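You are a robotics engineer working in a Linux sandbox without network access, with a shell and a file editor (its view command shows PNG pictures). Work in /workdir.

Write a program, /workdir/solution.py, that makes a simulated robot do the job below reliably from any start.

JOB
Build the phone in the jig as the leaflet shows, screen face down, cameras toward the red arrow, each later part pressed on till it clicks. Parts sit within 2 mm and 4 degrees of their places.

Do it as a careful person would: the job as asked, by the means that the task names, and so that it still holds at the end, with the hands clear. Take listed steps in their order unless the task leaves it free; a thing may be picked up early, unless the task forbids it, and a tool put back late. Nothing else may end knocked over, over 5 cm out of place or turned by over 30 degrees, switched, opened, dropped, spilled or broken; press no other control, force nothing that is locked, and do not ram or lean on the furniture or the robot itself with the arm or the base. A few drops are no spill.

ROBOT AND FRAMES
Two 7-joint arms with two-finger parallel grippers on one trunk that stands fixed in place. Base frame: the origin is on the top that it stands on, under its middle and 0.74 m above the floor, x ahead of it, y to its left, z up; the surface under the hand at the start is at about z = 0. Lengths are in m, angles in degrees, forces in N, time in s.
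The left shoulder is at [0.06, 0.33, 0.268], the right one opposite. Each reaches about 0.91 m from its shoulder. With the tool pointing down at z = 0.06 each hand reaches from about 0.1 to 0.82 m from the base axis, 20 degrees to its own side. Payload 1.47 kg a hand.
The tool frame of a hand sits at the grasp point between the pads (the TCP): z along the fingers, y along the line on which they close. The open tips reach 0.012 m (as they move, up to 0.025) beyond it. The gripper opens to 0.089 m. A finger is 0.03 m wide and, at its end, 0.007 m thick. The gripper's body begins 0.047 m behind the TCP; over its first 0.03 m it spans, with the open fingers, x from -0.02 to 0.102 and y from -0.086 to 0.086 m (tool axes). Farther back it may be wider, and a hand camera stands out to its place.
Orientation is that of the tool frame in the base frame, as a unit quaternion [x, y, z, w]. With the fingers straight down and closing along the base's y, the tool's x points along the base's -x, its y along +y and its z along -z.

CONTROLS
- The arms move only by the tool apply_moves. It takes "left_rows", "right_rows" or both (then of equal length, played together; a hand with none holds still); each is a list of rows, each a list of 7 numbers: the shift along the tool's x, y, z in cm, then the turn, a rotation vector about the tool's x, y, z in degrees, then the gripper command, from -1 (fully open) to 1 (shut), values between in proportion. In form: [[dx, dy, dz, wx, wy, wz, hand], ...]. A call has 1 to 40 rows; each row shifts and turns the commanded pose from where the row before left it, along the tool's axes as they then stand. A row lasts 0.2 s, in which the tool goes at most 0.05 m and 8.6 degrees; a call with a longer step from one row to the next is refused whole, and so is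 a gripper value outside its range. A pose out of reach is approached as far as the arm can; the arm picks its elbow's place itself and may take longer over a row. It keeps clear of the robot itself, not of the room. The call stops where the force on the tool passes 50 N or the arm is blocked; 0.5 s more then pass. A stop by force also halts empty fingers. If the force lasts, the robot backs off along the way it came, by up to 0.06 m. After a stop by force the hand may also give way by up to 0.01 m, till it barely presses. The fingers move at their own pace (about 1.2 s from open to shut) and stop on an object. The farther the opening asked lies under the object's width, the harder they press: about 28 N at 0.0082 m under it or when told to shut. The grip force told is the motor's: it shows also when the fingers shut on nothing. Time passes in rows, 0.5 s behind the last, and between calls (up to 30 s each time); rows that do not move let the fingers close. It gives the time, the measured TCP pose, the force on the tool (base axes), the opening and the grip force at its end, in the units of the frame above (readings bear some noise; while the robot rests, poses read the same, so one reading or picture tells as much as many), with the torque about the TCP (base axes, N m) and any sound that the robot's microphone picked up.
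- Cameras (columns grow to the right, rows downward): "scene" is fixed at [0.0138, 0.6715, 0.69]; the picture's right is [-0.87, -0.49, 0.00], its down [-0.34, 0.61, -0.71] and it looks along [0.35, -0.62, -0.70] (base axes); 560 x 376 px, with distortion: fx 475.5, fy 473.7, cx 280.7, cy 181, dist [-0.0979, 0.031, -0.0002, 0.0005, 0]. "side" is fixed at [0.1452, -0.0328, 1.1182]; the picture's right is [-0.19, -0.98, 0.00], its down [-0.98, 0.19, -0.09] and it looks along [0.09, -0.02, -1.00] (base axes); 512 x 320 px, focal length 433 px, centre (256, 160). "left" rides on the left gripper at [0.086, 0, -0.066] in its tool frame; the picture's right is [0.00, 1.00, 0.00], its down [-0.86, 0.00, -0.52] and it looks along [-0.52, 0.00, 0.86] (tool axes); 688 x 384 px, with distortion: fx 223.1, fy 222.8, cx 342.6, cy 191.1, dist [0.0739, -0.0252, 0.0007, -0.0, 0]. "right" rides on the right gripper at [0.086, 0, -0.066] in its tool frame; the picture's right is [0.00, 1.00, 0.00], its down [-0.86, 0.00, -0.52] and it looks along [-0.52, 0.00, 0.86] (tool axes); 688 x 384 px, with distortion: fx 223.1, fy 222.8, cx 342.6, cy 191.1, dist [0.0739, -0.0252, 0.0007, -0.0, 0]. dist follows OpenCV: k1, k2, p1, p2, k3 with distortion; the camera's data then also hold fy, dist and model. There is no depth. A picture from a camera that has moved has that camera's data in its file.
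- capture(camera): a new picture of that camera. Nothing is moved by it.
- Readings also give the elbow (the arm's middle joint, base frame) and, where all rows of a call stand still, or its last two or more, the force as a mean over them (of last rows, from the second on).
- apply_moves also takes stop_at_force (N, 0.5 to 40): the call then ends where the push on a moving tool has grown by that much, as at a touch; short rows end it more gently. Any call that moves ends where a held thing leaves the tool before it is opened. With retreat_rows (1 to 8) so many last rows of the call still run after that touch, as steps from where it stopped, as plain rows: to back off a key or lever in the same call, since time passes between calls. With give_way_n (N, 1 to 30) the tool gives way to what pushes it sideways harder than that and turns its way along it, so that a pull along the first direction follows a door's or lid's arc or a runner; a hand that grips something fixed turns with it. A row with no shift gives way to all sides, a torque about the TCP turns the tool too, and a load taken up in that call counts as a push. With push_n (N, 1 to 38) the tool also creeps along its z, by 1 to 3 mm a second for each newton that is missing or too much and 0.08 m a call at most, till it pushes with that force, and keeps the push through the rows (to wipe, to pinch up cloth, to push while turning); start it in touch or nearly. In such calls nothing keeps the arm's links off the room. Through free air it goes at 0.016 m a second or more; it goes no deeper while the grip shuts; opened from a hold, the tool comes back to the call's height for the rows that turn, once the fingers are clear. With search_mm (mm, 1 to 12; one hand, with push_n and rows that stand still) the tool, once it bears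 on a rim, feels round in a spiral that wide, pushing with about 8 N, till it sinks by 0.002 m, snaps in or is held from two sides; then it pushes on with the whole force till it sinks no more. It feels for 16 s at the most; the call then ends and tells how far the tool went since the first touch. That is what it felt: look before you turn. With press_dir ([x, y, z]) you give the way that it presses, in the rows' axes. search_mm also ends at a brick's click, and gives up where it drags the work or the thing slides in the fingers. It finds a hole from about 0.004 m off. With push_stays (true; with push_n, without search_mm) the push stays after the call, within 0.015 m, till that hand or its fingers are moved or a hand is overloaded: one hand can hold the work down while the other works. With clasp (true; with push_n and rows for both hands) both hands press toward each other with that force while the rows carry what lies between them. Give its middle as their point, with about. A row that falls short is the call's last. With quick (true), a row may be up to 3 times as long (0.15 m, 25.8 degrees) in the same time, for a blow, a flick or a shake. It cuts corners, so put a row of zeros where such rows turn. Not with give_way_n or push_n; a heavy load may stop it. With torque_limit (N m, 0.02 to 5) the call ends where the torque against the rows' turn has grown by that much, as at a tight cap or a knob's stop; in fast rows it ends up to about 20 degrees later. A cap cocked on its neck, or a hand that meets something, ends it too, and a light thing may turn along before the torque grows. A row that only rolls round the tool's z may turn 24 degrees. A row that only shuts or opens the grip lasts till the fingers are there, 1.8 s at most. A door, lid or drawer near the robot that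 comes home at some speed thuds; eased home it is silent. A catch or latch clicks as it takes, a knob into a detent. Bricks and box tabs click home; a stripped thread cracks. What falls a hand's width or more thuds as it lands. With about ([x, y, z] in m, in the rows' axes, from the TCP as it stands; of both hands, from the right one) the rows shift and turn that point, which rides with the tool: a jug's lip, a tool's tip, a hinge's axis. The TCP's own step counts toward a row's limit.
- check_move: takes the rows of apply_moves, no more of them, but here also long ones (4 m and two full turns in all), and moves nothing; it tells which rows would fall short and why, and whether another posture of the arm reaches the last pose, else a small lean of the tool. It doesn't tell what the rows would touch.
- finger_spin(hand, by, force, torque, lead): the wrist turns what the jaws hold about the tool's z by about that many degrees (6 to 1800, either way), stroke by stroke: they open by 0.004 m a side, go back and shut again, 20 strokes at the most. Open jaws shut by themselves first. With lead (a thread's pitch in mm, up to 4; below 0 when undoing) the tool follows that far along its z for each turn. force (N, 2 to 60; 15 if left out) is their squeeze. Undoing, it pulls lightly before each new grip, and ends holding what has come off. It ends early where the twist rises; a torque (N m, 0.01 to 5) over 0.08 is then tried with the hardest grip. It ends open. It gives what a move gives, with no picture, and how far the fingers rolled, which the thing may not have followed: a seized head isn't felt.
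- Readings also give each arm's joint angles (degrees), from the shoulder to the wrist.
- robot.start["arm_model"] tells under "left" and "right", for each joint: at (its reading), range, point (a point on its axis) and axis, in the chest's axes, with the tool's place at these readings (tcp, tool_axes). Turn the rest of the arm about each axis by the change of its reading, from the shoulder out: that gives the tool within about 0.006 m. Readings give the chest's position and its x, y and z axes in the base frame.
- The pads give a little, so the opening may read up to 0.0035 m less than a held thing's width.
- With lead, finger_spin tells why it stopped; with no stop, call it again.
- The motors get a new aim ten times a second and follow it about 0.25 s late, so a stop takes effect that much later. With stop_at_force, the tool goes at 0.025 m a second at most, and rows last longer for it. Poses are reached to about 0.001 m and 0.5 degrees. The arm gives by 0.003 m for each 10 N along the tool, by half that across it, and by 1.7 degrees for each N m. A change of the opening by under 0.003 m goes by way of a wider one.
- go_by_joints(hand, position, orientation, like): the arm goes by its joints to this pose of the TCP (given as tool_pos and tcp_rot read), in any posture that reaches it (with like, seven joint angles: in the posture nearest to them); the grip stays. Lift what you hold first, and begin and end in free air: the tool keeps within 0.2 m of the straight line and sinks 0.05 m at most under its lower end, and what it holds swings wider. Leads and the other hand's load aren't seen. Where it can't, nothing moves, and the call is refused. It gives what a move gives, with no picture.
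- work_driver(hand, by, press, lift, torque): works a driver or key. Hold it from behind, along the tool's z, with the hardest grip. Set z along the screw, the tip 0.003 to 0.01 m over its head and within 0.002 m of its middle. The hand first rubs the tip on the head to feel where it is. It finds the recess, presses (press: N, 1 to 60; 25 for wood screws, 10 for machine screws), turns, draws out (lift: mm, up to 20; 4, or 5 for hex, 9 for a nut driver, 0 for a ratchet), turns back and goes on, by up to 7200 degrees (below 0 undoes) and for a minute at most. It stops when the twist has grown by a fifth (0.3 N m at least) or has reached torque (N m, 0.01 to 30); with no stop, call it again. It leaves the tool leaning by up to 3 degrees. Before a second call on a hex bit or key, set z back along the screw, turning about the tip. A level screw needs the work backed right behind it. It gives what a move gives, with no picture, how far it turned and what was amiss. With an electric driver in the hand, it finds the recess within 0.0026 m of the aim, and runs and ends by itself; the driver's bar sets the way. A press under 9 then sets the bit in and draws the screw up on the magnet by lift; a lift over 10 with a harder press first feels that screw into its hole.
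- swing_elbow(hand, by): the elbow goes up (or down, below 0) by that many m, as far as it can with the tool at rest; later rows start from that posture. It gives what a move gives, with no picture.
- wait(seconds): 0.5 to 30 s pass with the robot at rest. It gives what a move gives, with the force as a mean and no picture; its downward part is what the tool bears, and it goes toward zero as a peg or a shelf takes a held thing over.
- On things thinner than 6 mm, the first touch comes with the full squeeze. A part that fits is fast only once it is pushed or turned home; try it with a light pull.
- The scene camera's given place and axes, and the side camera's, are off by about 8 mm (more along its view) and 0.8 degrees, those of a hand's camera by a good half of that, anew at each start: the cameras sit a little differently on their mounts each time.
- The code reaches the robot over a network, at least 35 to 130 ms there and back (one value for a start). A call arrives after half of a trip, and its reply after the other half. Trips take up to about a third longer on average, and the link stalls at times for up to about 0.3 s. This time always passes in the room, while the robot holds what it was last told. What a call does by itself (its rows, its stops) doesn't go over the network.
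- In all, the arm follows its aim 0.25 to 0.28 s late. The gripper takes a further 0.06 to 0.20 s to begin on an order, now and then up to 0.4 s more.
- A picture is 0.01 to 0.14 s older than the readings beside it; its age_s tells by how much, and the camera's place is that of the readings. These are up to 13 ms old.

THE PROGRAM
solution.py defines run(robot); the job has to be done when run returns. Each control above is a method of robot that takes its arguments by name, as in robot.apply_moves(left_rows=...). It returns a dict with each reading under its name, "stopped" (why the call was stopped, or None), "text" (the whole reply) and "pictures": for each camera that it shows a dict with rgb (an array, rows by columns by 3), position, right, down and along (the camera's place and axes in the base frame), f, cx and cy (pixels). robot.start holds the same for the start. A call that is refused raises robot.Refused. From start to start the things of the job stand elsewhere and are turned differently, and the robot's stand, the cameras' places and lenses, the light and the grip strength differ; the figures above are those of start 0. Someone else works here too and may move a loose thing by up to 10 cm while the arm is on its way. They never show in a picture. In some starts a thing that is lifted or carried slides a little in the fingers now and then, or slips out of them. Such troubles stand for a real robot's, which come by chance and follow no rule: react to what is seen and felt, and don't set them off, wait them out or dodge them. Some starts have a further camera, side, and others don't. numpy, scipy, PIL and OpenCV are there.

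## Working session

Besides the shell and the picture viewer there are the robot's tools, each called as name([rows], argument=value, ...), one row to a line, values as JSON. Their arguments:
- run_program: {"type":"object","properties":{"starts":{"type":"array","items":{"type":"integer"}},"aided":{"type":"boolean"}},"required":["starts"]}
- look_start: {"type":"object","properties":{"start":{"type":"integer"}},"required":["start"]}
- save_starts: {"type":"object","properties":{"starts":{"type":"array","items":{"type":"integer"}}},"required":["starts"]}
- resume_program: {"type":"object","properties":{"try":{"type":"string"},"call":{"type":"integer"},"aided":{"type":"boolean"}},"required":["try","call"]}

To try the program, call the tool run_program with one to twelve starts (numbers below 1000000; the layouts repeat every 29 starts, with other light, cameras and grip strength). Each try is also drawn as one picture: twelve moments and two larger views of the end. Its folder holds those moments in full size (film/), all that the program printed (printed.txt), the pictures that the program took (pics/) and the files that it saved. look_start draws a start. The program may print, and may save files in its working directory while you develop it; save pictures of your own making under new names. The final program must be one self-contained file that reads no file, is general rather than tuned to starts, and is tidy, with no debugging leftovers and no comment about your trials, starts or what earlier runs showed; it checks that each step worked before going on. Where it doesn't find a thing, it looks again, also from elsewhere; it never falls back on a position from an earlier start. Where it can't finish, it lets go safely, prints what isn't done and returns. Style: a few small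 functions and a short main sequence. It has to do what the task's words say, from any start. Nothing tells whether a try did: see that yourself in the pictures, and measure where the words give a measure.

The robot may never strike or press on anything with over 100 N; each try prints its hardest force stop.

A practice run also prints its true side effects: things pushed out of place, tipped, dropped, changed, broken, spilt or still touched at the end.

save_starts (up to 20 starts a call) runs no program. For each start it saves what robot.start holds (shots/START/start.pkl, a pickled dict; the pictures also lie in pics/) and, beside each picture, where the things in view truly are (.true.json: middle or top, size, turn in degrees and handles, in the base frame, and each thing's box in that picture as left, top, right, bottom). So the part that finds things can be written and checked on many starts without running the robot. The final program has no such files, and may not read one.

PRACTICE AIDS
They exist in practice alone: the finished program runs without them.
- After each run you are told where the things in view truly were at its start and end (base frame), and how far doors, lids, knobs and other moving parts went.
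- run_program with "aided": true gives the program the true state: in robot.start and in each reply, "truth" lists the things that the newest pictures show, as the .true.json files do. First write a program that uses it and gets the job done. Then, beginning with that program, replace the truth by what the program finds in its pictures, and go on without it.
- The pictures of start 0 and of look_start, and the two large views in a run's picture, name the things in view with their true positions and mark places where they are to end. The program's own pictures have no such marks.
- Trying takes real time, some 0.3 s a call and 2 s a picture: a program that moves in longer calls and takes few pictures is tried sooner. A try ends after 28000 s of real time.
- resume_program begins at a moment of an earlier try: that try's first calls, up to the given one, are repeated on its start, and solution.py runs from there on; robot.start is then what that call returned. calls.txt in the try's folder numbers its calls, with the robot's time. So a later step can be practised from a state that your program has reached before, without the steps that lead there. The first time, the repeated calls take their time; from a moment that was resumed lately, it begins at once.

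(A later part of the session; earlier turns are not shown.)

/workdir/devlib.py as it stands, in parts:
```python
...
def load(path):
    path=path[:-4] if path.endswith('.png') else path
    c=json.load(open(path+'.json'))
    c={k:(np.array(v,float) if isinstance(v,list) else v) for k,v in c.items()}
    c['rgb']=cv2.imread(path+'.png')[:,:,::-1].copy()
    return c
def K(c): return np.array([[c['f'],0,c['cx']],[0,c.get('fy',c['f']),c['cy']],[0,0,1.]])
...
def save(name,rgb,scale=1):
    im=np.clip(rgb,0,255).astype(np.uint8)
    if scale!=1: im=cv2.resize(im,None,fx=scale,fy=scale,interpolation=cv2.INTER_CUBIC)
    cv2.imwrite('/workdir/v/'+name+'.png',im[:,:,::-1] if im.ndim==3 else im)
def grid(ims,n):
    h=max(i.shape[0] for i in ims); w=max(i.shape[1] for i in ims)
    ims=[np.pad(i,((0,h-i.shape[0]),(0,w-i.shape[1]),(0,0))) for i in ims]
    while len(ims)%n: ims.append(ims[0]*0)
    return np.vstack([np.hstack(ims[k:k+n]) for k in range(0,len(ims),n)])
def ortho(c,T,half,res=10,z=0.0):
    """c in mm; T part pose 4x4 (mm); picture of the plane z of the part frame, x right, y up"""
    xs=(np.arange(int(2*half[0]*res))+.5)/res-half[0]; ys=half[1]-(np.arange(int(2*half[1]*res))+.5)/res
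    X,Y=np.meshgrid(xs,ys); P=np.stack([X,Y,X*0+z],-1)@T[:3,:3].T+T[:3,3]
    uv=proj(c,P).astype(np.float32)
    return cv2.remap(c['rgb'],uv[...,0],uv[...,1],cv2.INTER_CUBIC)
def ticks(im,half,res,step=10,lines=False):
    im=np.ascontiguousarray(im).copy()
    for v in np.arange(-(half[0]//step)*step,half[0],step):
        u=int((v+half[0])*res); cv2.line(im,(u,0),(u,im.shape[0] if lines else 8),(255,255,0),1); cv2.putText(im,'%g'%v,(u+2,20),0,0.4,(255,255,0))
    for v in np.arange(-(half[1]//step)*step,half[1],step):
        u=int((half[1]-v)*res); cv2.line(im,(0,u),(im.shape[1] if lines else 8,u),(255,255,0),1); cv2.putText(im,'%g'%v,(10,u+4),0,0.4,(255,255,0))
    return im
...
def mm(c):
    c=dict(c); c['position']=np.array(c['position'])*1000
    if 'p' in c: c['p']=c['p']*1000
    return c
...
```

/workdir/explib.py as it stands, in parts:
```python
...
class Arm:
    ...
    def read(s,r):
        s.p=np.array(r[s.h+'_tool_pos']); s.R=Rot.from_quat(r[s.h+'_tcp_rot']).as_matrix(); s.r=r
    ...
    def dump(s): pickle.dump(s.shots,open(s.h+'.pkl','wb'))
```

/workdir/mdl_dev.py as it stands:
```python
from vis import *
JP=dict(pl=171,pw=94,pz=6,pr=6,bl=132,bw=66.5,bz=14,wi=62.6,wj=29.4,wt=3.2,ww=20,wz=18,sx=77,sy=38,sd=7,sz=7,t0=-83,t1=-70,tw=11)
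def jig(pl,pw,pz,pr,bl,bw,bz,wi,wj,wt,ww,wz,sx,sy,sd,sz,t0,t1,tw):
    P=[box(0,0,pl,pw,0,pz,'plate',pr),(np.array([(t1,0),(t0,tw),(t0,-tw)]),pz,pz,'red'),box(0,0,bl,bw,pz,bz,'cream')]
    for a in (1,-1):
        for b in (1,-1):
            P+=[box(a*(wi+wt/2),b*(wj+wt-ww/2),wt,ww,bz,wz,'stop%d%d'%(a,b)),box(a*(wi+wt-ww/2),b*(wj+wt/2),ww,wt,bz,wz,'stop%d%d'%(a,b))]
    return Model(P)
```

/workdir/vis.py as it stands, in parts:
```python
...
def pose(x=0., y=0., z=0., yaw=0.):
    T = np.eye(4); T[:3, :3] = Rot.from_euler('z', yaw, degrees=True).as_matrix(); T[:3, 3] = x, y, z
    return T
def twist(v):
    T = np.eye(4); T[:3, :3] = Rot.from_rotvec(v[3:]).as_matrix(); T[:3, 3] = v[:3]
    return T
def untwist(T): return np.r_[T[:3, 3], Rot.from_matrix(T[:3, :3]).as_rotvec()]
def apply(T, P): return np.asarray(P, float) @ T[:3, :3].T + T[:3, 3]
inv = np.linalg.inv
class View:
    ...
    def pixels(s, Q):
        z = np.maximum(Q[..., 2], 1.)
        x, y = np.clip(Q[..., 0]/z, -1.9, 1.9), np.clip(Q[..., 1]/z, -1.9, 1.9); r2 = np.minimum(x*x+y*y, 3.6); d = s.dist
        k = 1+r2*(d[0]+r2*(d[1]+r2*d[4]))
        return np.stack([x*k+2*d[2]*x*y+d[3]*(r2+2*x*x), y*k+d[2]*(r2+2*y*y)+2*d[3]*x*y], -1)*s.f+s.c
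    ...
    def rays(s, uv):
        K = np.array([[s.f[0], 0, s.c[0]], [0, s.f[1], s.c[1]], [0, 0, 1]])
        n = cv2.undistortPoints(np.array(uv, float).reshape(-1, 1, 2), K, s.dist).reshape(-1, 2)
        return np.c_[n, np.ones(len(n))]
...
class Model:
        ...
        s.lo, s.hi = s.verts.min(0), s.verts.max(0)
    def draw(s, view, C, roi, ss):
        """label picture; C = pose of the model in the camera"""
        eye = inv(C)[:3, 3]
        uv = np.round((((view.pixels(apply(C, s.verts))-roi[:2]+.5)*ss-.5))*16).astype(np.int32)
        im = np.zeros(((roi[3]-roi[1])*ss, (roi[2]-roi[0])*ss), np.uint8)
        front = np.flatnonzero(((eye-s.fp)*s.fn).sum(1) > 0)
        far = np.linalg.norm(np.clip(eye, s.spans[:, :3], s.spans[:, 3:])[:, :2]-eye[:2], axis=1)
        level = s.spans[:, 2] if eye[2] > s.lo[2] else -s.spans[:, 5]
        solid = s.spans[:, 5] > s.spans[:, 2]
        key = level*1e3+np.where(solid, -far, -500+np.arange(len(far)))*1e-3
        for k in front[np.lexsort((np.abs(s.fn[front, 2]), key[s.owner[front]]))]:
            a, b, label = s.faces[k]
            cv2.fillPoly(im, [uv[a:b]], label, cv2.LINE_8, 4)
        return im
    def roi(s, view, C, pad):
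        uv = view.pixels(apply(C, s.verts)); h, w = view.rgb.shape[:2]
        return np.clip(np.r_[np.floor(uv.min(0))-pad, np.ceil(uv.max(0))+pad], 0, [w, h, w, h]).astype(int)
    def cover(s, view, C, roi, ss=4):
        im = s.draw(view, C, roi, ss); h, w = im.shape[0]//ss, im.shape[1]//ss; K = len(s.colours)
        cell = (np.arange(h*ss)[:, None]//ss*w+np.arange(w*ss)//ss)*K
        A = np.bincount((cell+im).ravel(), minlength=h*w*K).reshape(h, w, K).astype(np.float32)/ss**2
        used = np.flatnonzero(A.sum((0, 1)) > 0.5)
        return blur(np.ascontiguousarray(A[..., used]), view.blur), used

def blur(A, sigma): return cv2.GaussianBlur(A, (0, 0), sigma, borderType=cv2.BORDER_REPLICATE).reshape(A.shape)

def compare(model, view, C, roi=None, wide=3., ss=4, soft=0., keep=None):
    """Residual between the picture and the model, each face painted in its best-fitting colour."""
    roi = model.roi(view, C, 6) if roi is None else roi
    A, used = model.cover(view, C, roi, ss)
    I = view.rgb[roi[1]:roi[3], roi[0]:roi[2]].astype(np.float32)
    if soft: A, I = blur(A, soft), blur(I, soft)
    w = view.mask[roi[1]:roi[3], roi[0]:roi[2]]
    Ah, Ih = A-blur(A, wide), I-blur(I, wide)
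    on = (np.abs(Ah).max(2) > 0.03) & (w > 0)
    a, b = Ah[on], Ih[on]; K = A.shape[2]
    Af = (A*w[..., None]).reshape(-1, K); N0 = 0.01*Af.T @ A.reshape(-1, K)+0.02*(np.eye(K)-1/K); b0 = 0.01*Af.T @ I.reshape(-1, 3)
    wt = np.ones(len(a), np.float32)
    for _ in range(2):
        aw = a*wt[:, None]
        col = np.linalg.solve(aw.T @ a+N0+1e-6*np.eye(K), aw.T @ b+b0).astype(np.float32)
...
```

View /workdir/v/a.png

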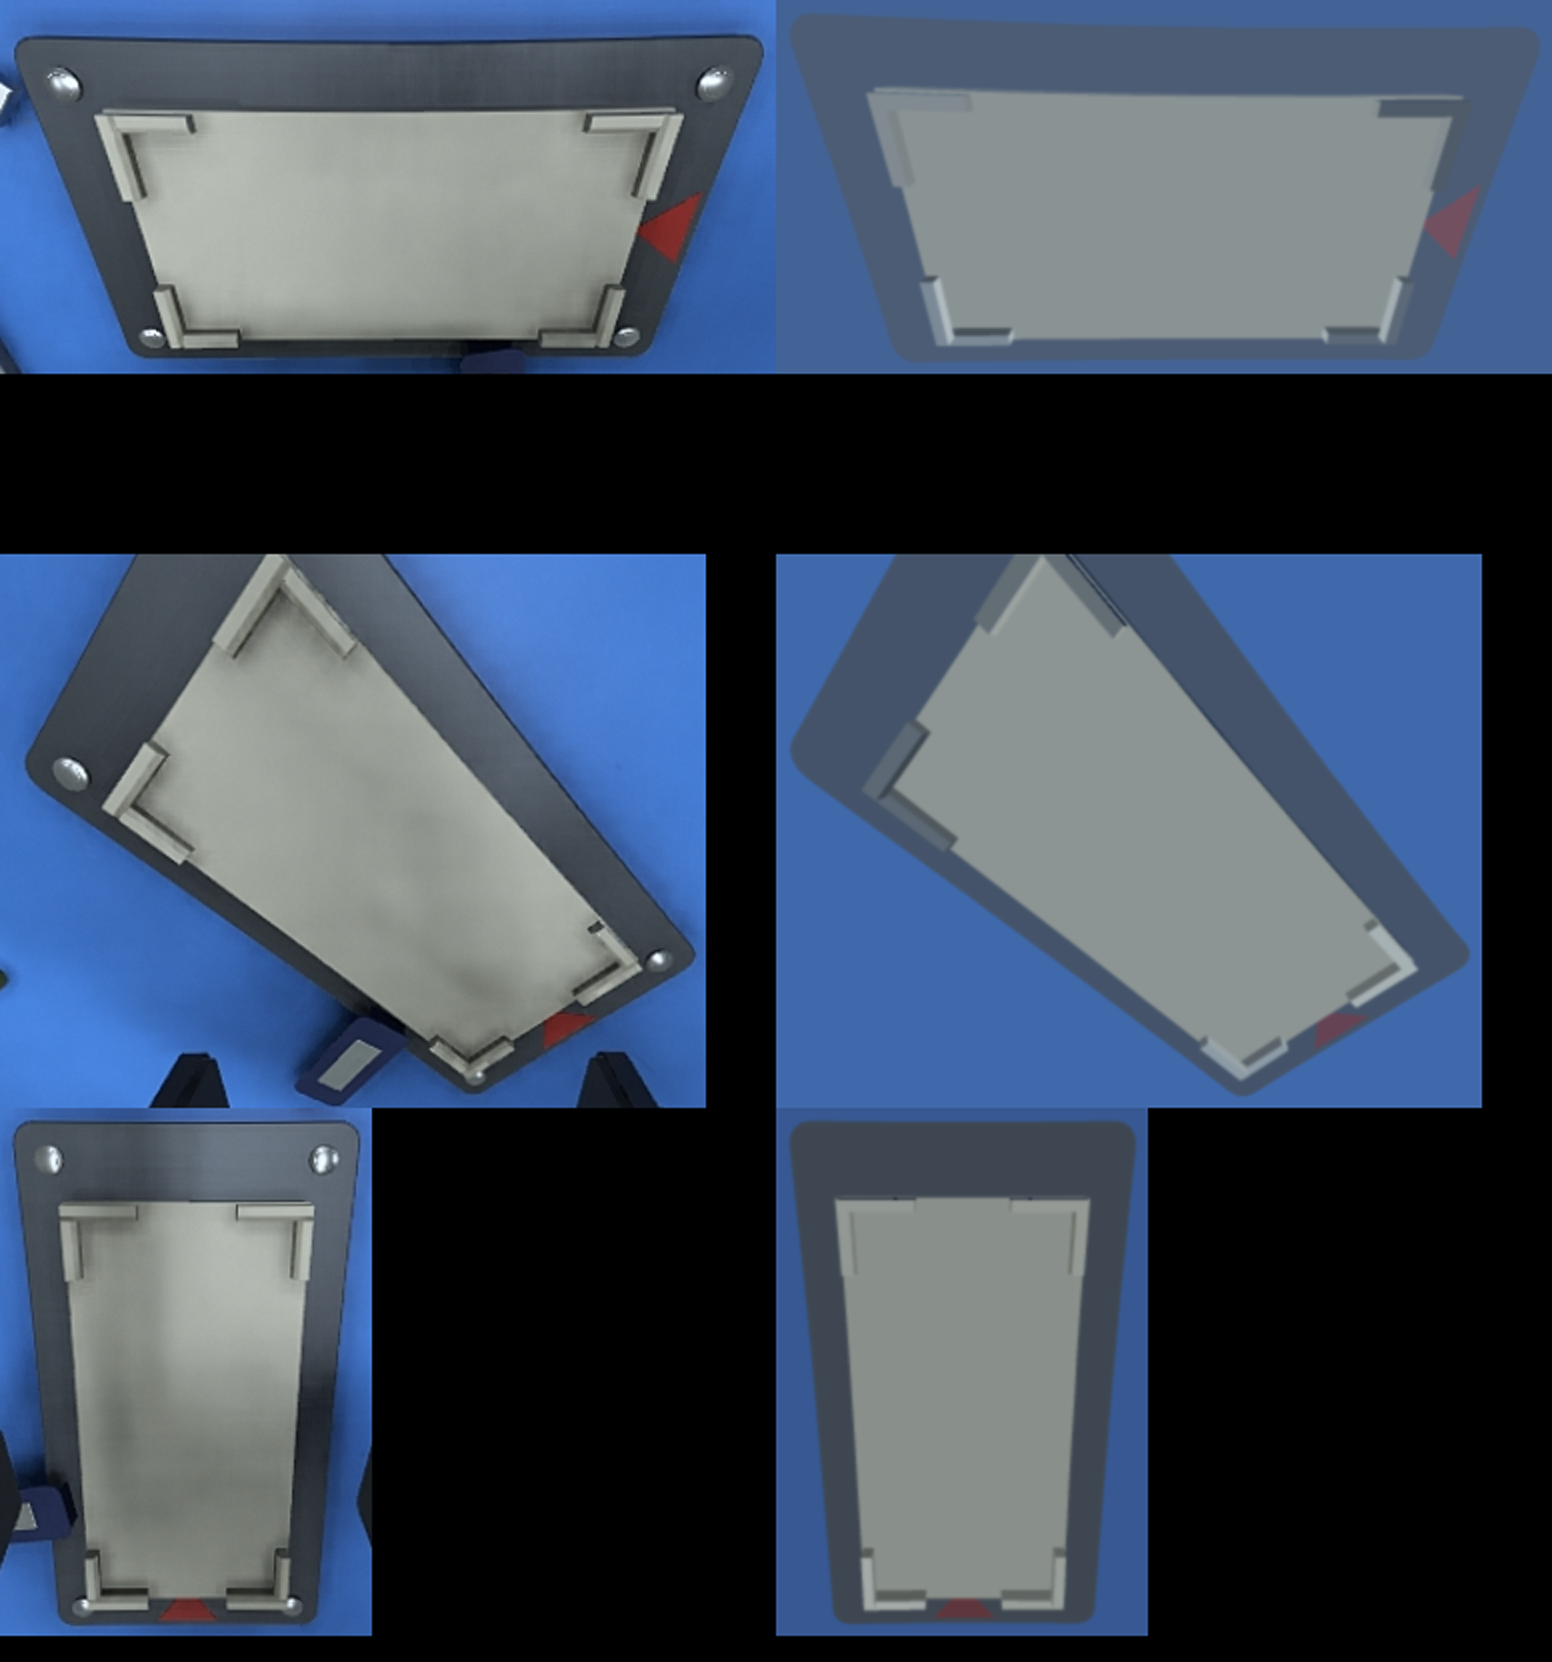

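```bash
cd /workdir; python3 - <<'E'
s=open('vis.py').read()
s=s[:s.index('    def draw(s, view')]
s+='''    def draw(s, view, C, roi, ss):
        """label picture; C = pose of the model in the camera"""
        eye = inv(C)[:3, 3]
        uv = np.round((((view.pixels(apply(C, s.verts))-roi[:2]+.5)*ss-.5))*16).astype(np.int32)
        im = np.zeros((round((roi[3]-roi[1])*ss), round((roi[2]-roi[0])*ss)), np.uint8)
        front = np.flatnonzero(((eye-s.fp)*s.fn).sum(1) > 0)
        far = np.linalg.norm(np.clip(eye, s.spans[:, :3], s.spans[:, 3:])[:, :2]-eye[:2], axis=1)
        level = s.spans[:, 2] if eye[2] > s.lo[2] else -s.spans[:, 5]
        solid = s.spans[:, 5] > s.spans[:, 2]
        key = level*1e3+np.where(solid, -far, -500+np.arange(len(far)))*1e-3
        for k in front[np.lexsort((np.abs(s.fn[front, 2]), key[s.owner[front]]))]:
            a, b, label = s.faces[k]
            cv2.fillPoly(im, [uv[a:b]], label, cv2.LINE_8, 4)
        return im

def blur(A, sigma): return cv2.GaussianBlur(A, (0, 0), sigma, borderType=cv2.BORDER_REPLICATE).reshape(A.shape)

class Patch:
    """The piece of a picture round a model, at a resolution that suits the model's size."""
    def __init__(s, model, view, C, coarse=1, soft=0.5):
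        s.model, s.view = model, view
        uv = view.pixels(apply(C, model.verts)); h, w = view.rgb.shape[:2]
        s.step = k = int(coarse*np.ceil(np.sqrt(np.prod(np.ptp(uv, axis=0))+1)/170))
        lo = np.clip(np.floor(uv.min(0))-7*k, 0, [w-4*k, h-4*k]).astype(int); hi = np.clip(np.ceil(uv.max(0))+7*k, lo+4*k, [w, h]).astype(int)
        s.w, s.h = (hi-lo)//k; s.roi = np.r_[lo, lo+[s.w*k, s.h*k]]; s.soft = soft
        crop = lambda a: cv2.resize(a[s.roi[1]:s.roi[3], s.roi[0]:s.roi[2]].astype(np.float32), (s.w, s.h), interpolation=cv2.INTER_AREA)
        s.I = blur(crop(view.rgb), soft); s.Ih = s.I-blur(s.I, 3); s.free = cv2.erode(crop(view.mask), np.ones((3, 3))) > 0.99
        s.cell = (np.arange(s.h*4)[:, None]//4*s.w+np.arange(s.w*4)//4)
        v, u = np.mgrid[:s.h, :s.w]; s.rays = view.rays(np.c_[u.ravel(), v.ravel()]*k+lo+(k-1)/2).reshape(s.h, s.w, 3)
    def cover(s, C, model=None):
        model = model or s.model; K = len(model.colours)
        im = model.draw(s.view, C, s.roi, 4/s.step)
        A = np.bincount((s.cell*K+im).ravel(), minlength=s.h*s.w*K).reshape(s.h, s.w, K).astype(np.float32)/16
        return blur(A, np.hypot(s.view.blur/s.step, s.soft))
    def compare(s, C):
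        A = s.cover(C); K = A.shape[2]; Ah = A-blur(A, 3)
        s.on = on = ((Ah*Ah).sum(2) > 0.001) & s.free
        a, b = Ah[on], s.Ih[on]; Af = A[s.free]
        N0 = 0.01*Af.T @ Af+0.02*(np.eye(K)-1/K)+1e-6*np.eye(K); b0 = 0.01*Af.T @ s.I[s.free]
        wt = np.ones(len(a), np.float32)
        for _ in range(2):
            aw = a*wt[:, None]
            s.col = np.linalg.solve(aw.T @ a+N0, aw.T @ b+b0).astype(np.float32)
            s.r = b-a @ s.col; e = (s.r**2).sum(1); wt = 1/(1+e/(6*np.median(e)+20))
        s.wt, s.A, s.S, s.Sh = wt, A, A @ s.col, Ah @ s.col
        s.var = (wt*e).mean()*10
    def jacobian(s, C):
        """How the painted picture changes with a small twist of the model in its own frame."""
        m = s.model; Ci = inv(C); ray = s.rays[s.on]; d = ray @ Ci[:3, :3].T; eye = Ci[:3, 3]
        if (m.hi-m.lo)[:2].max() > 20: t = (0.3*m.lo[2]+0.7*m.hi[2]-eye[2])/d[:, 2]
        else: t = ((m.lo+m.hi)/2-eye) @ d.T/(d*d).sum(1)
        P = eye+d*t[:, None]; k = s.view.f[0]/s.step/t[:, None]*(1+0.1*np.minimum((ray[:, :2]**2).sum(1), 1))[:, None]
        J = 0
        for axis in (0, 1):
            row = (C[axis, :3]-ray[:, axis:axis+1]*C[2, :3])*k
            grad = cv2.Sobel(s.Sh, -1, 1-axis, axis, ksize=1)[s.on]/2
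            J = J-grad[:, :, None]*np.c_[row, np.cross(P, row)][:, None, :]
        return J
    def normal(s, C, J=None):
        if J is None: s.compare(C); J = s.jacobian(C)
        Jw = (J*s.wt[:, None, None]).reshape(-1, J.shape[2])/s.var
        return Jw.T @ J.reshape(Jw.shape), Jw.T @ s.r.ravel()

def fit_single(model, view, C, sig=(10, 10, 10, .2, .2, .2), stages=((3, 1.2, 6), (2, 1., 4), (1, .8, 3), (1, .5, 3))):
    C0 = C; W = np.diag(1/np.array(sig, float)**2)
    for coarse, soft, n in stages:
        p = Patch(model, view, C, coarse, soft)
        for _ in range(n):
            H, g = p.normal(C)
            C = C @ twist(np.linalg.solve(H+W, g-W @ untwist(inv(C0) @ C)))
    return C, H, p
'''
open('vis.py','w').write(s)
E
cat > dimfit.py <<'E'
from vis import *
def adj(T):
    R,t=T[:3,:3],T[:3,3]; K=np.array([[0,-t[2],t[1]],[t[2],0,-t[0]],[-t[1],t[0],0]])
    return np.block([[R,K@R],[np.zeros((3,3)),R]])
def bundle(factory,P,free,views,T,X,stages,sigX=(5,5,5,.01,.01,.01),sigV=(.3,.3,.3,.001,.001,.001),sigT=(5,5,1e-3,1e-5,1e-5,.1),dsig=2.,verbose=True,E=None,h=0.3):
    """camera = raw @ X @ E_i"""
    P=dict(P); P0=dict(P); T0=T; X0=X; n=len(views); nd=len(free); E=E or [np.eye(4) for v in views]
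    for coarse,soft,its in stages:
      for it in range(its):
        M=factory(**P); Mp=[(factory(**{**P,k:P[k]+h}),factory(**{**P,k:P[k]-h})) for k in free]
        N=12+nd+6*n; H=np.zeros((N,N)); g=np.zeros(N); ps=[]
        for i,v in enumerate(views):
            v.T=v.raw@X@E[i]; C=inv(v.T)@T
            p=Patch(M,v,C,coarse,soft); p.compare(C); J=p.jacobian(C); ps.append(p)
            Jc=-J@adj(inv(C)); cols=[J,Jc]
            for a,b in Mp:
                d=(p.cover(C,a)-p.cover(C,b))@p.col/(2*h); cols.append((d-blur(d,3))[p.on][:,:,None])
            cols.append(Jc)
            Hi,gi=p.normal(C,np.concatenate(cols,2)); idx=np.r_[:12+nd,12+nd+6*i:18+nd+6*i]
            H[np.ix_(idx,idx)]+=Hi; g[idx]+=gi
        w=1/np.r_[sigT,sigX,[dsig]*nd,list(sigV)*n]**2
        x0=np.r_[untwist(inv(T0)@T),untwist(inv(X0)@X),[P[k]-P0[k] for k in free],np.concatenate([untwist(e) for e in E])]
        H+=np.diag(w); d=np.linalg.solve(H,g-w*x0)
        T=T@twist(d[:6]); X=X@twist(d[6:12])
        for j,k in enumerate(free): P[k]+=np.clip(d[12+j],-1.5,1.5)
        E=[e@twist(d[12+nd+6*i:18+nd+6*i]) for i,e in enumerate(E)]
      if verbose: print('stage',coarse,'rms',np.round(np.mean([np.sqrt((p.r**2).mean()) for p in ps]),2),'T',T[:3,3],np.degrees(untwist(T)[3:]),'X',untwist(X)*[1,1,1,57.3,57.3,57.3])
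    sd=np.sqrt(np.diag(inv(H)))
    if verbose and free: print('  '+', '.join('%s=%.2f(%.2f)'%(k,P[k],sd[12+j]) for j,k in enumerate(free)))
    return P,T,X,E,ps
E
cat > t1.py <<'E'
import devlib,pickle,time
from mdl_dev import *
from dimfit import *
raw=pickle.load(open('runs/005_start0/left.pkl','rb'))[:15]
S=[View(c) for c in raw]
T=pose(262,-20,0,-90); X=twist([0,-4,-2,0,0,0]); t=time.time()
JP.update(pl=171,pw=94,bl=132,bw=66)
P,T,X,E,ps=bundle(jig,JP,[],S,T,X,[(4,1.2,4),(2,1.2,4)]); print(time.time()-t)
P,T,X,E,ps=bundle(jig,JP,['pl','pw','pz','bl','bw','bz','t0','t1','tw','wz'],S,T,X,[(2,1.2,4),(1,1,3)],h=0.6); print(time.time()-t)
P,T,X,E,ps=bundle(jig,P,['pl','pw','pz','pr','bl','bw','bz','t0','t1','tw','wz','wi','wj','wt','ww'],S,T,X,[(1,.5,4)],sigV=(1,1,1,.003,.003,.003)); print(time.time()-t)
for c,v,e in zip(raw,S,E):
    d=v.raw[:3,:3]@e[:3,3]
    print(d,np.degrees(v.raw[:3,:3]@untwist(e)[3:]),'tcp-cam',(c['p']+c['R']@[0.086,0,-0.066]-c['position'])*1000)
pickle.dump((P,T,X,E),open('j0.pkl','wb'))
devlib.save('a',devlib.grid(sum([[ps[i].I,ps[i].S] for i in (0,4,6)],[]),2),4)
E
python3 t1.py
```

```text
stage 4 rms 7.89 T [262.17  -19.614   0.   ] [ -0.     -0.    -89.673] X [-0.067 -5.112  0.485  0.131  0.217 -0.101]
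stage 2 rms 6.55 T [262.204 -19.488   0.   ] [  0.      0.    -89.653] X [ 0.089 -5.271 -0.206  0.127  0.175 -0.203]
3.01182222366333
stage 2 rms 6.32 T [262.317 -19.507   0.   ] [  0.      0.    -89.724] X [ 0.07  -4.624 -2.226  0.305  0.163 -0.134]
stage 1 rms 5.86 T [262.385 -19.542   0.   ] [ -0.      0.    -90.044] X [ 0.225 -4.568 -3.102  0.323  0.059  0.183]
  pl=174.15(0.05), pw=95.31(0.03), pz=6.34(0.04), bl=132.18(0.04), bw=66.72(0.02), bz=14.09(0.03), t0=-84.49(0.07), t1=-70.08(0.18), tw=10.88(0.13), wz=18.21(0.03)
29.49904704093933
stage 1 rms 8.11 T [262.422 -19.681   0.   ] [ -0.      0.    -90.076] X [ 0.2   -4.947 -2.887  0.203  0.062  0.227]
  pl=173.68(0.04), pw=94.54(0.02), pz=6.40(0.03), pr=5.76(0.05), bl=131.98(0.02), bw=66.64(0.02), bz=14.23(0.02), t0=-84.36(0.05), t1=-69.71(0.16), tw=10.78(0.10), wz=18.56(0.02), wi=61.96(0.01), wj=29.16(0.01), wt=3.60(0.01), ww=19.62(0.02)
56.607651472091675
[0.307 0.069 0.347] [-0.09   0.071 -0.012] tcp-cam [ 1.3   -0.272 -0.1  ]
[-0.084  0.119 -0.505] [-0.116 -0.072 -0.012] tcp-cam [ 1.071 -0.48  -0.073]
[-0.366  0.129 -1.217] [-0.042 -0.297  0.046] tcp-cam [ 1.429 -0.085 -0.062]
[0.643 0.144 0.24 ] [-0.047  0.164 -0.04 ] tcp-cam [ 0.646 -0.387 -0.162]
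[ 0.25  -0.33   0.546] [-0.012  0.055  0.009] tcp-cam [ 1.328 -0.006  0.29 ]
[ 0.121 -0.323 -0.245] [0.088 0.027 0.063] tcp-cam [0.636 0.007 0.078]
[0.021 0.164 0.016] [ 0.001 -0.036  0.023] tcp-cam [ 0.925 -0.036  0.148]
[-0.19  -0.394  0.12 ] [ 0.047 -0.09   0.045] tcp-cam [ 0.574 -0.174 -0.049]
[-0.343 -0.138  0.443] [-0.093 -0.098 -0.088] tcp-cam [-0.037 -0.559 -0.044]
[-0.153  0.323 -0.731] [-0.104 -0.101 -0.005] tcp-cam [ 0.332  0.264 -0.773]
[-0.079  0.384  0.225] [-0.142 -0.159  0.001] tcp-cam [ 0.427 -0.568 -0.093]
[ 0.001  0.038 -0.324] [-0.114 -0.049  0.011] tcp-cam [ 0.763 -0.721 -0.266]
[-0.263 -0.073  0.15 ] [-0.061 -0.093 -0.046] tcp-cam [ 0.263 -0.141 -0.244]
[ 0.028 -0.259  0.138] [ 0.094 -0.086  0.021] tcp-cam [0.799 0.009 0.178]
[0.098 0.15  0.378] [-0.087  0.04  -0.012] tcp-cam [ 0.768 -0.3    0.128]
```

View /workdir/v/a.png

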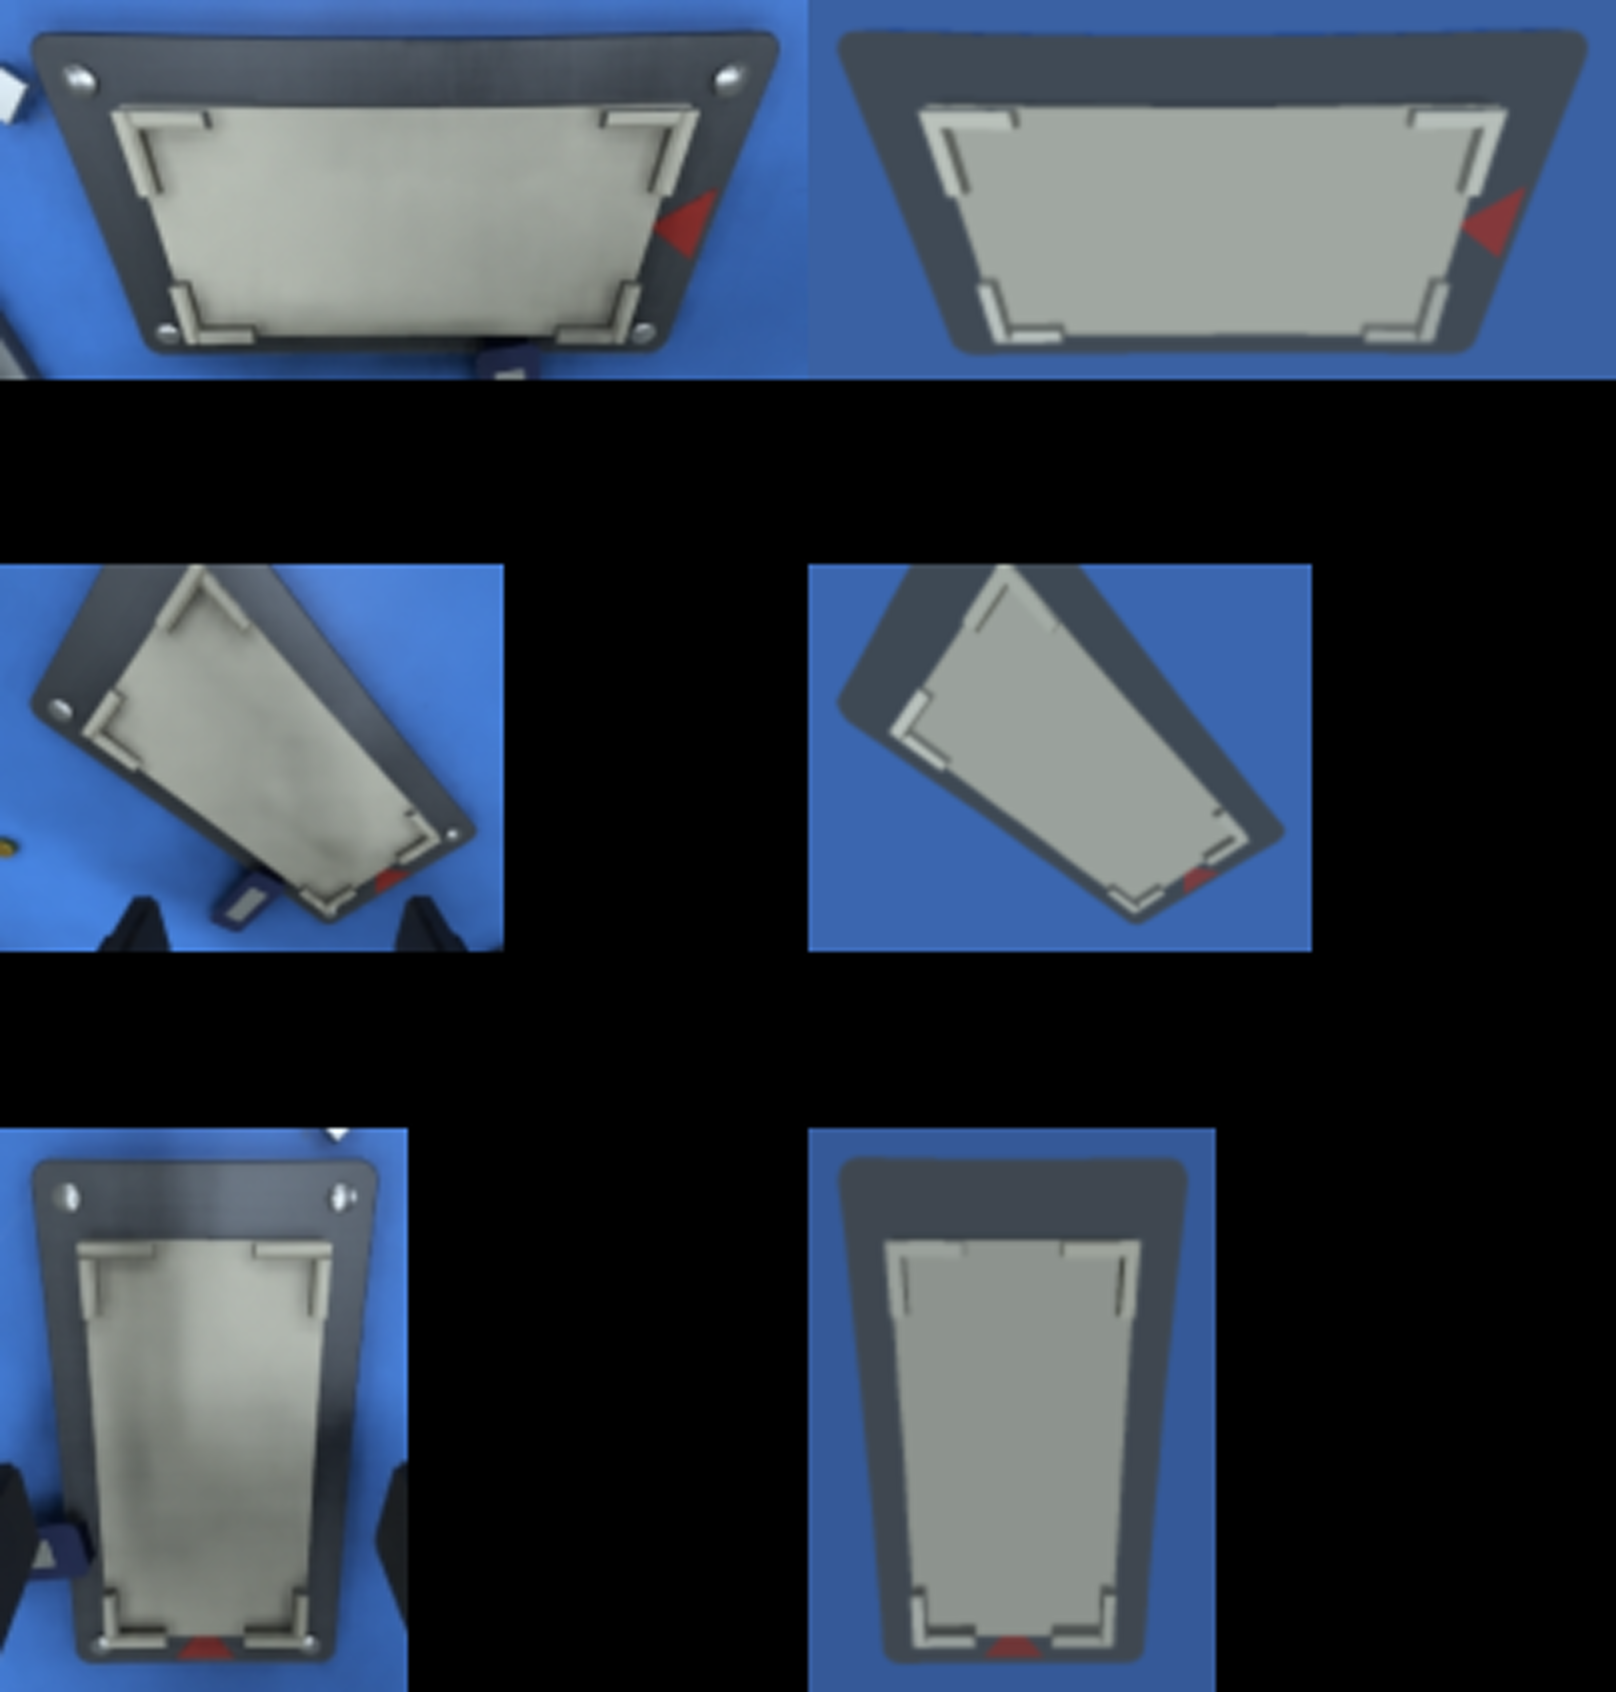

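```bash
cd /workdir; cat > t2.py <<'E'
import devlib,pickle,time,sys
from vis import *
from scipy.optimize import least_squares
from scipy.ndimage import map_coordinates
raw=pickle.load(open('runs/005_start0/left.pkl','rb'))[:15]
S=[View(c) for c in raw]
P,T,X,E=pickle.load(open('j0.pkl','rb'))
for v in S: v.T=v.raw@X
ims=[devlib.ticks(devlib.ortho(dict(devlib.mm(raw[i]),position=S[i].T[:3,3],right=S[i].T[:3,0],down=S[i].T[:3,1],along=S[i].T[:3,2]),pose(300,0,0,0),(250,420),2,6),(250,420),2,50) for i in (1,9)]
devlib.save('a',np.hstack(ims)[::1])
E
python3 t2.py
```

```text
(no output)
```

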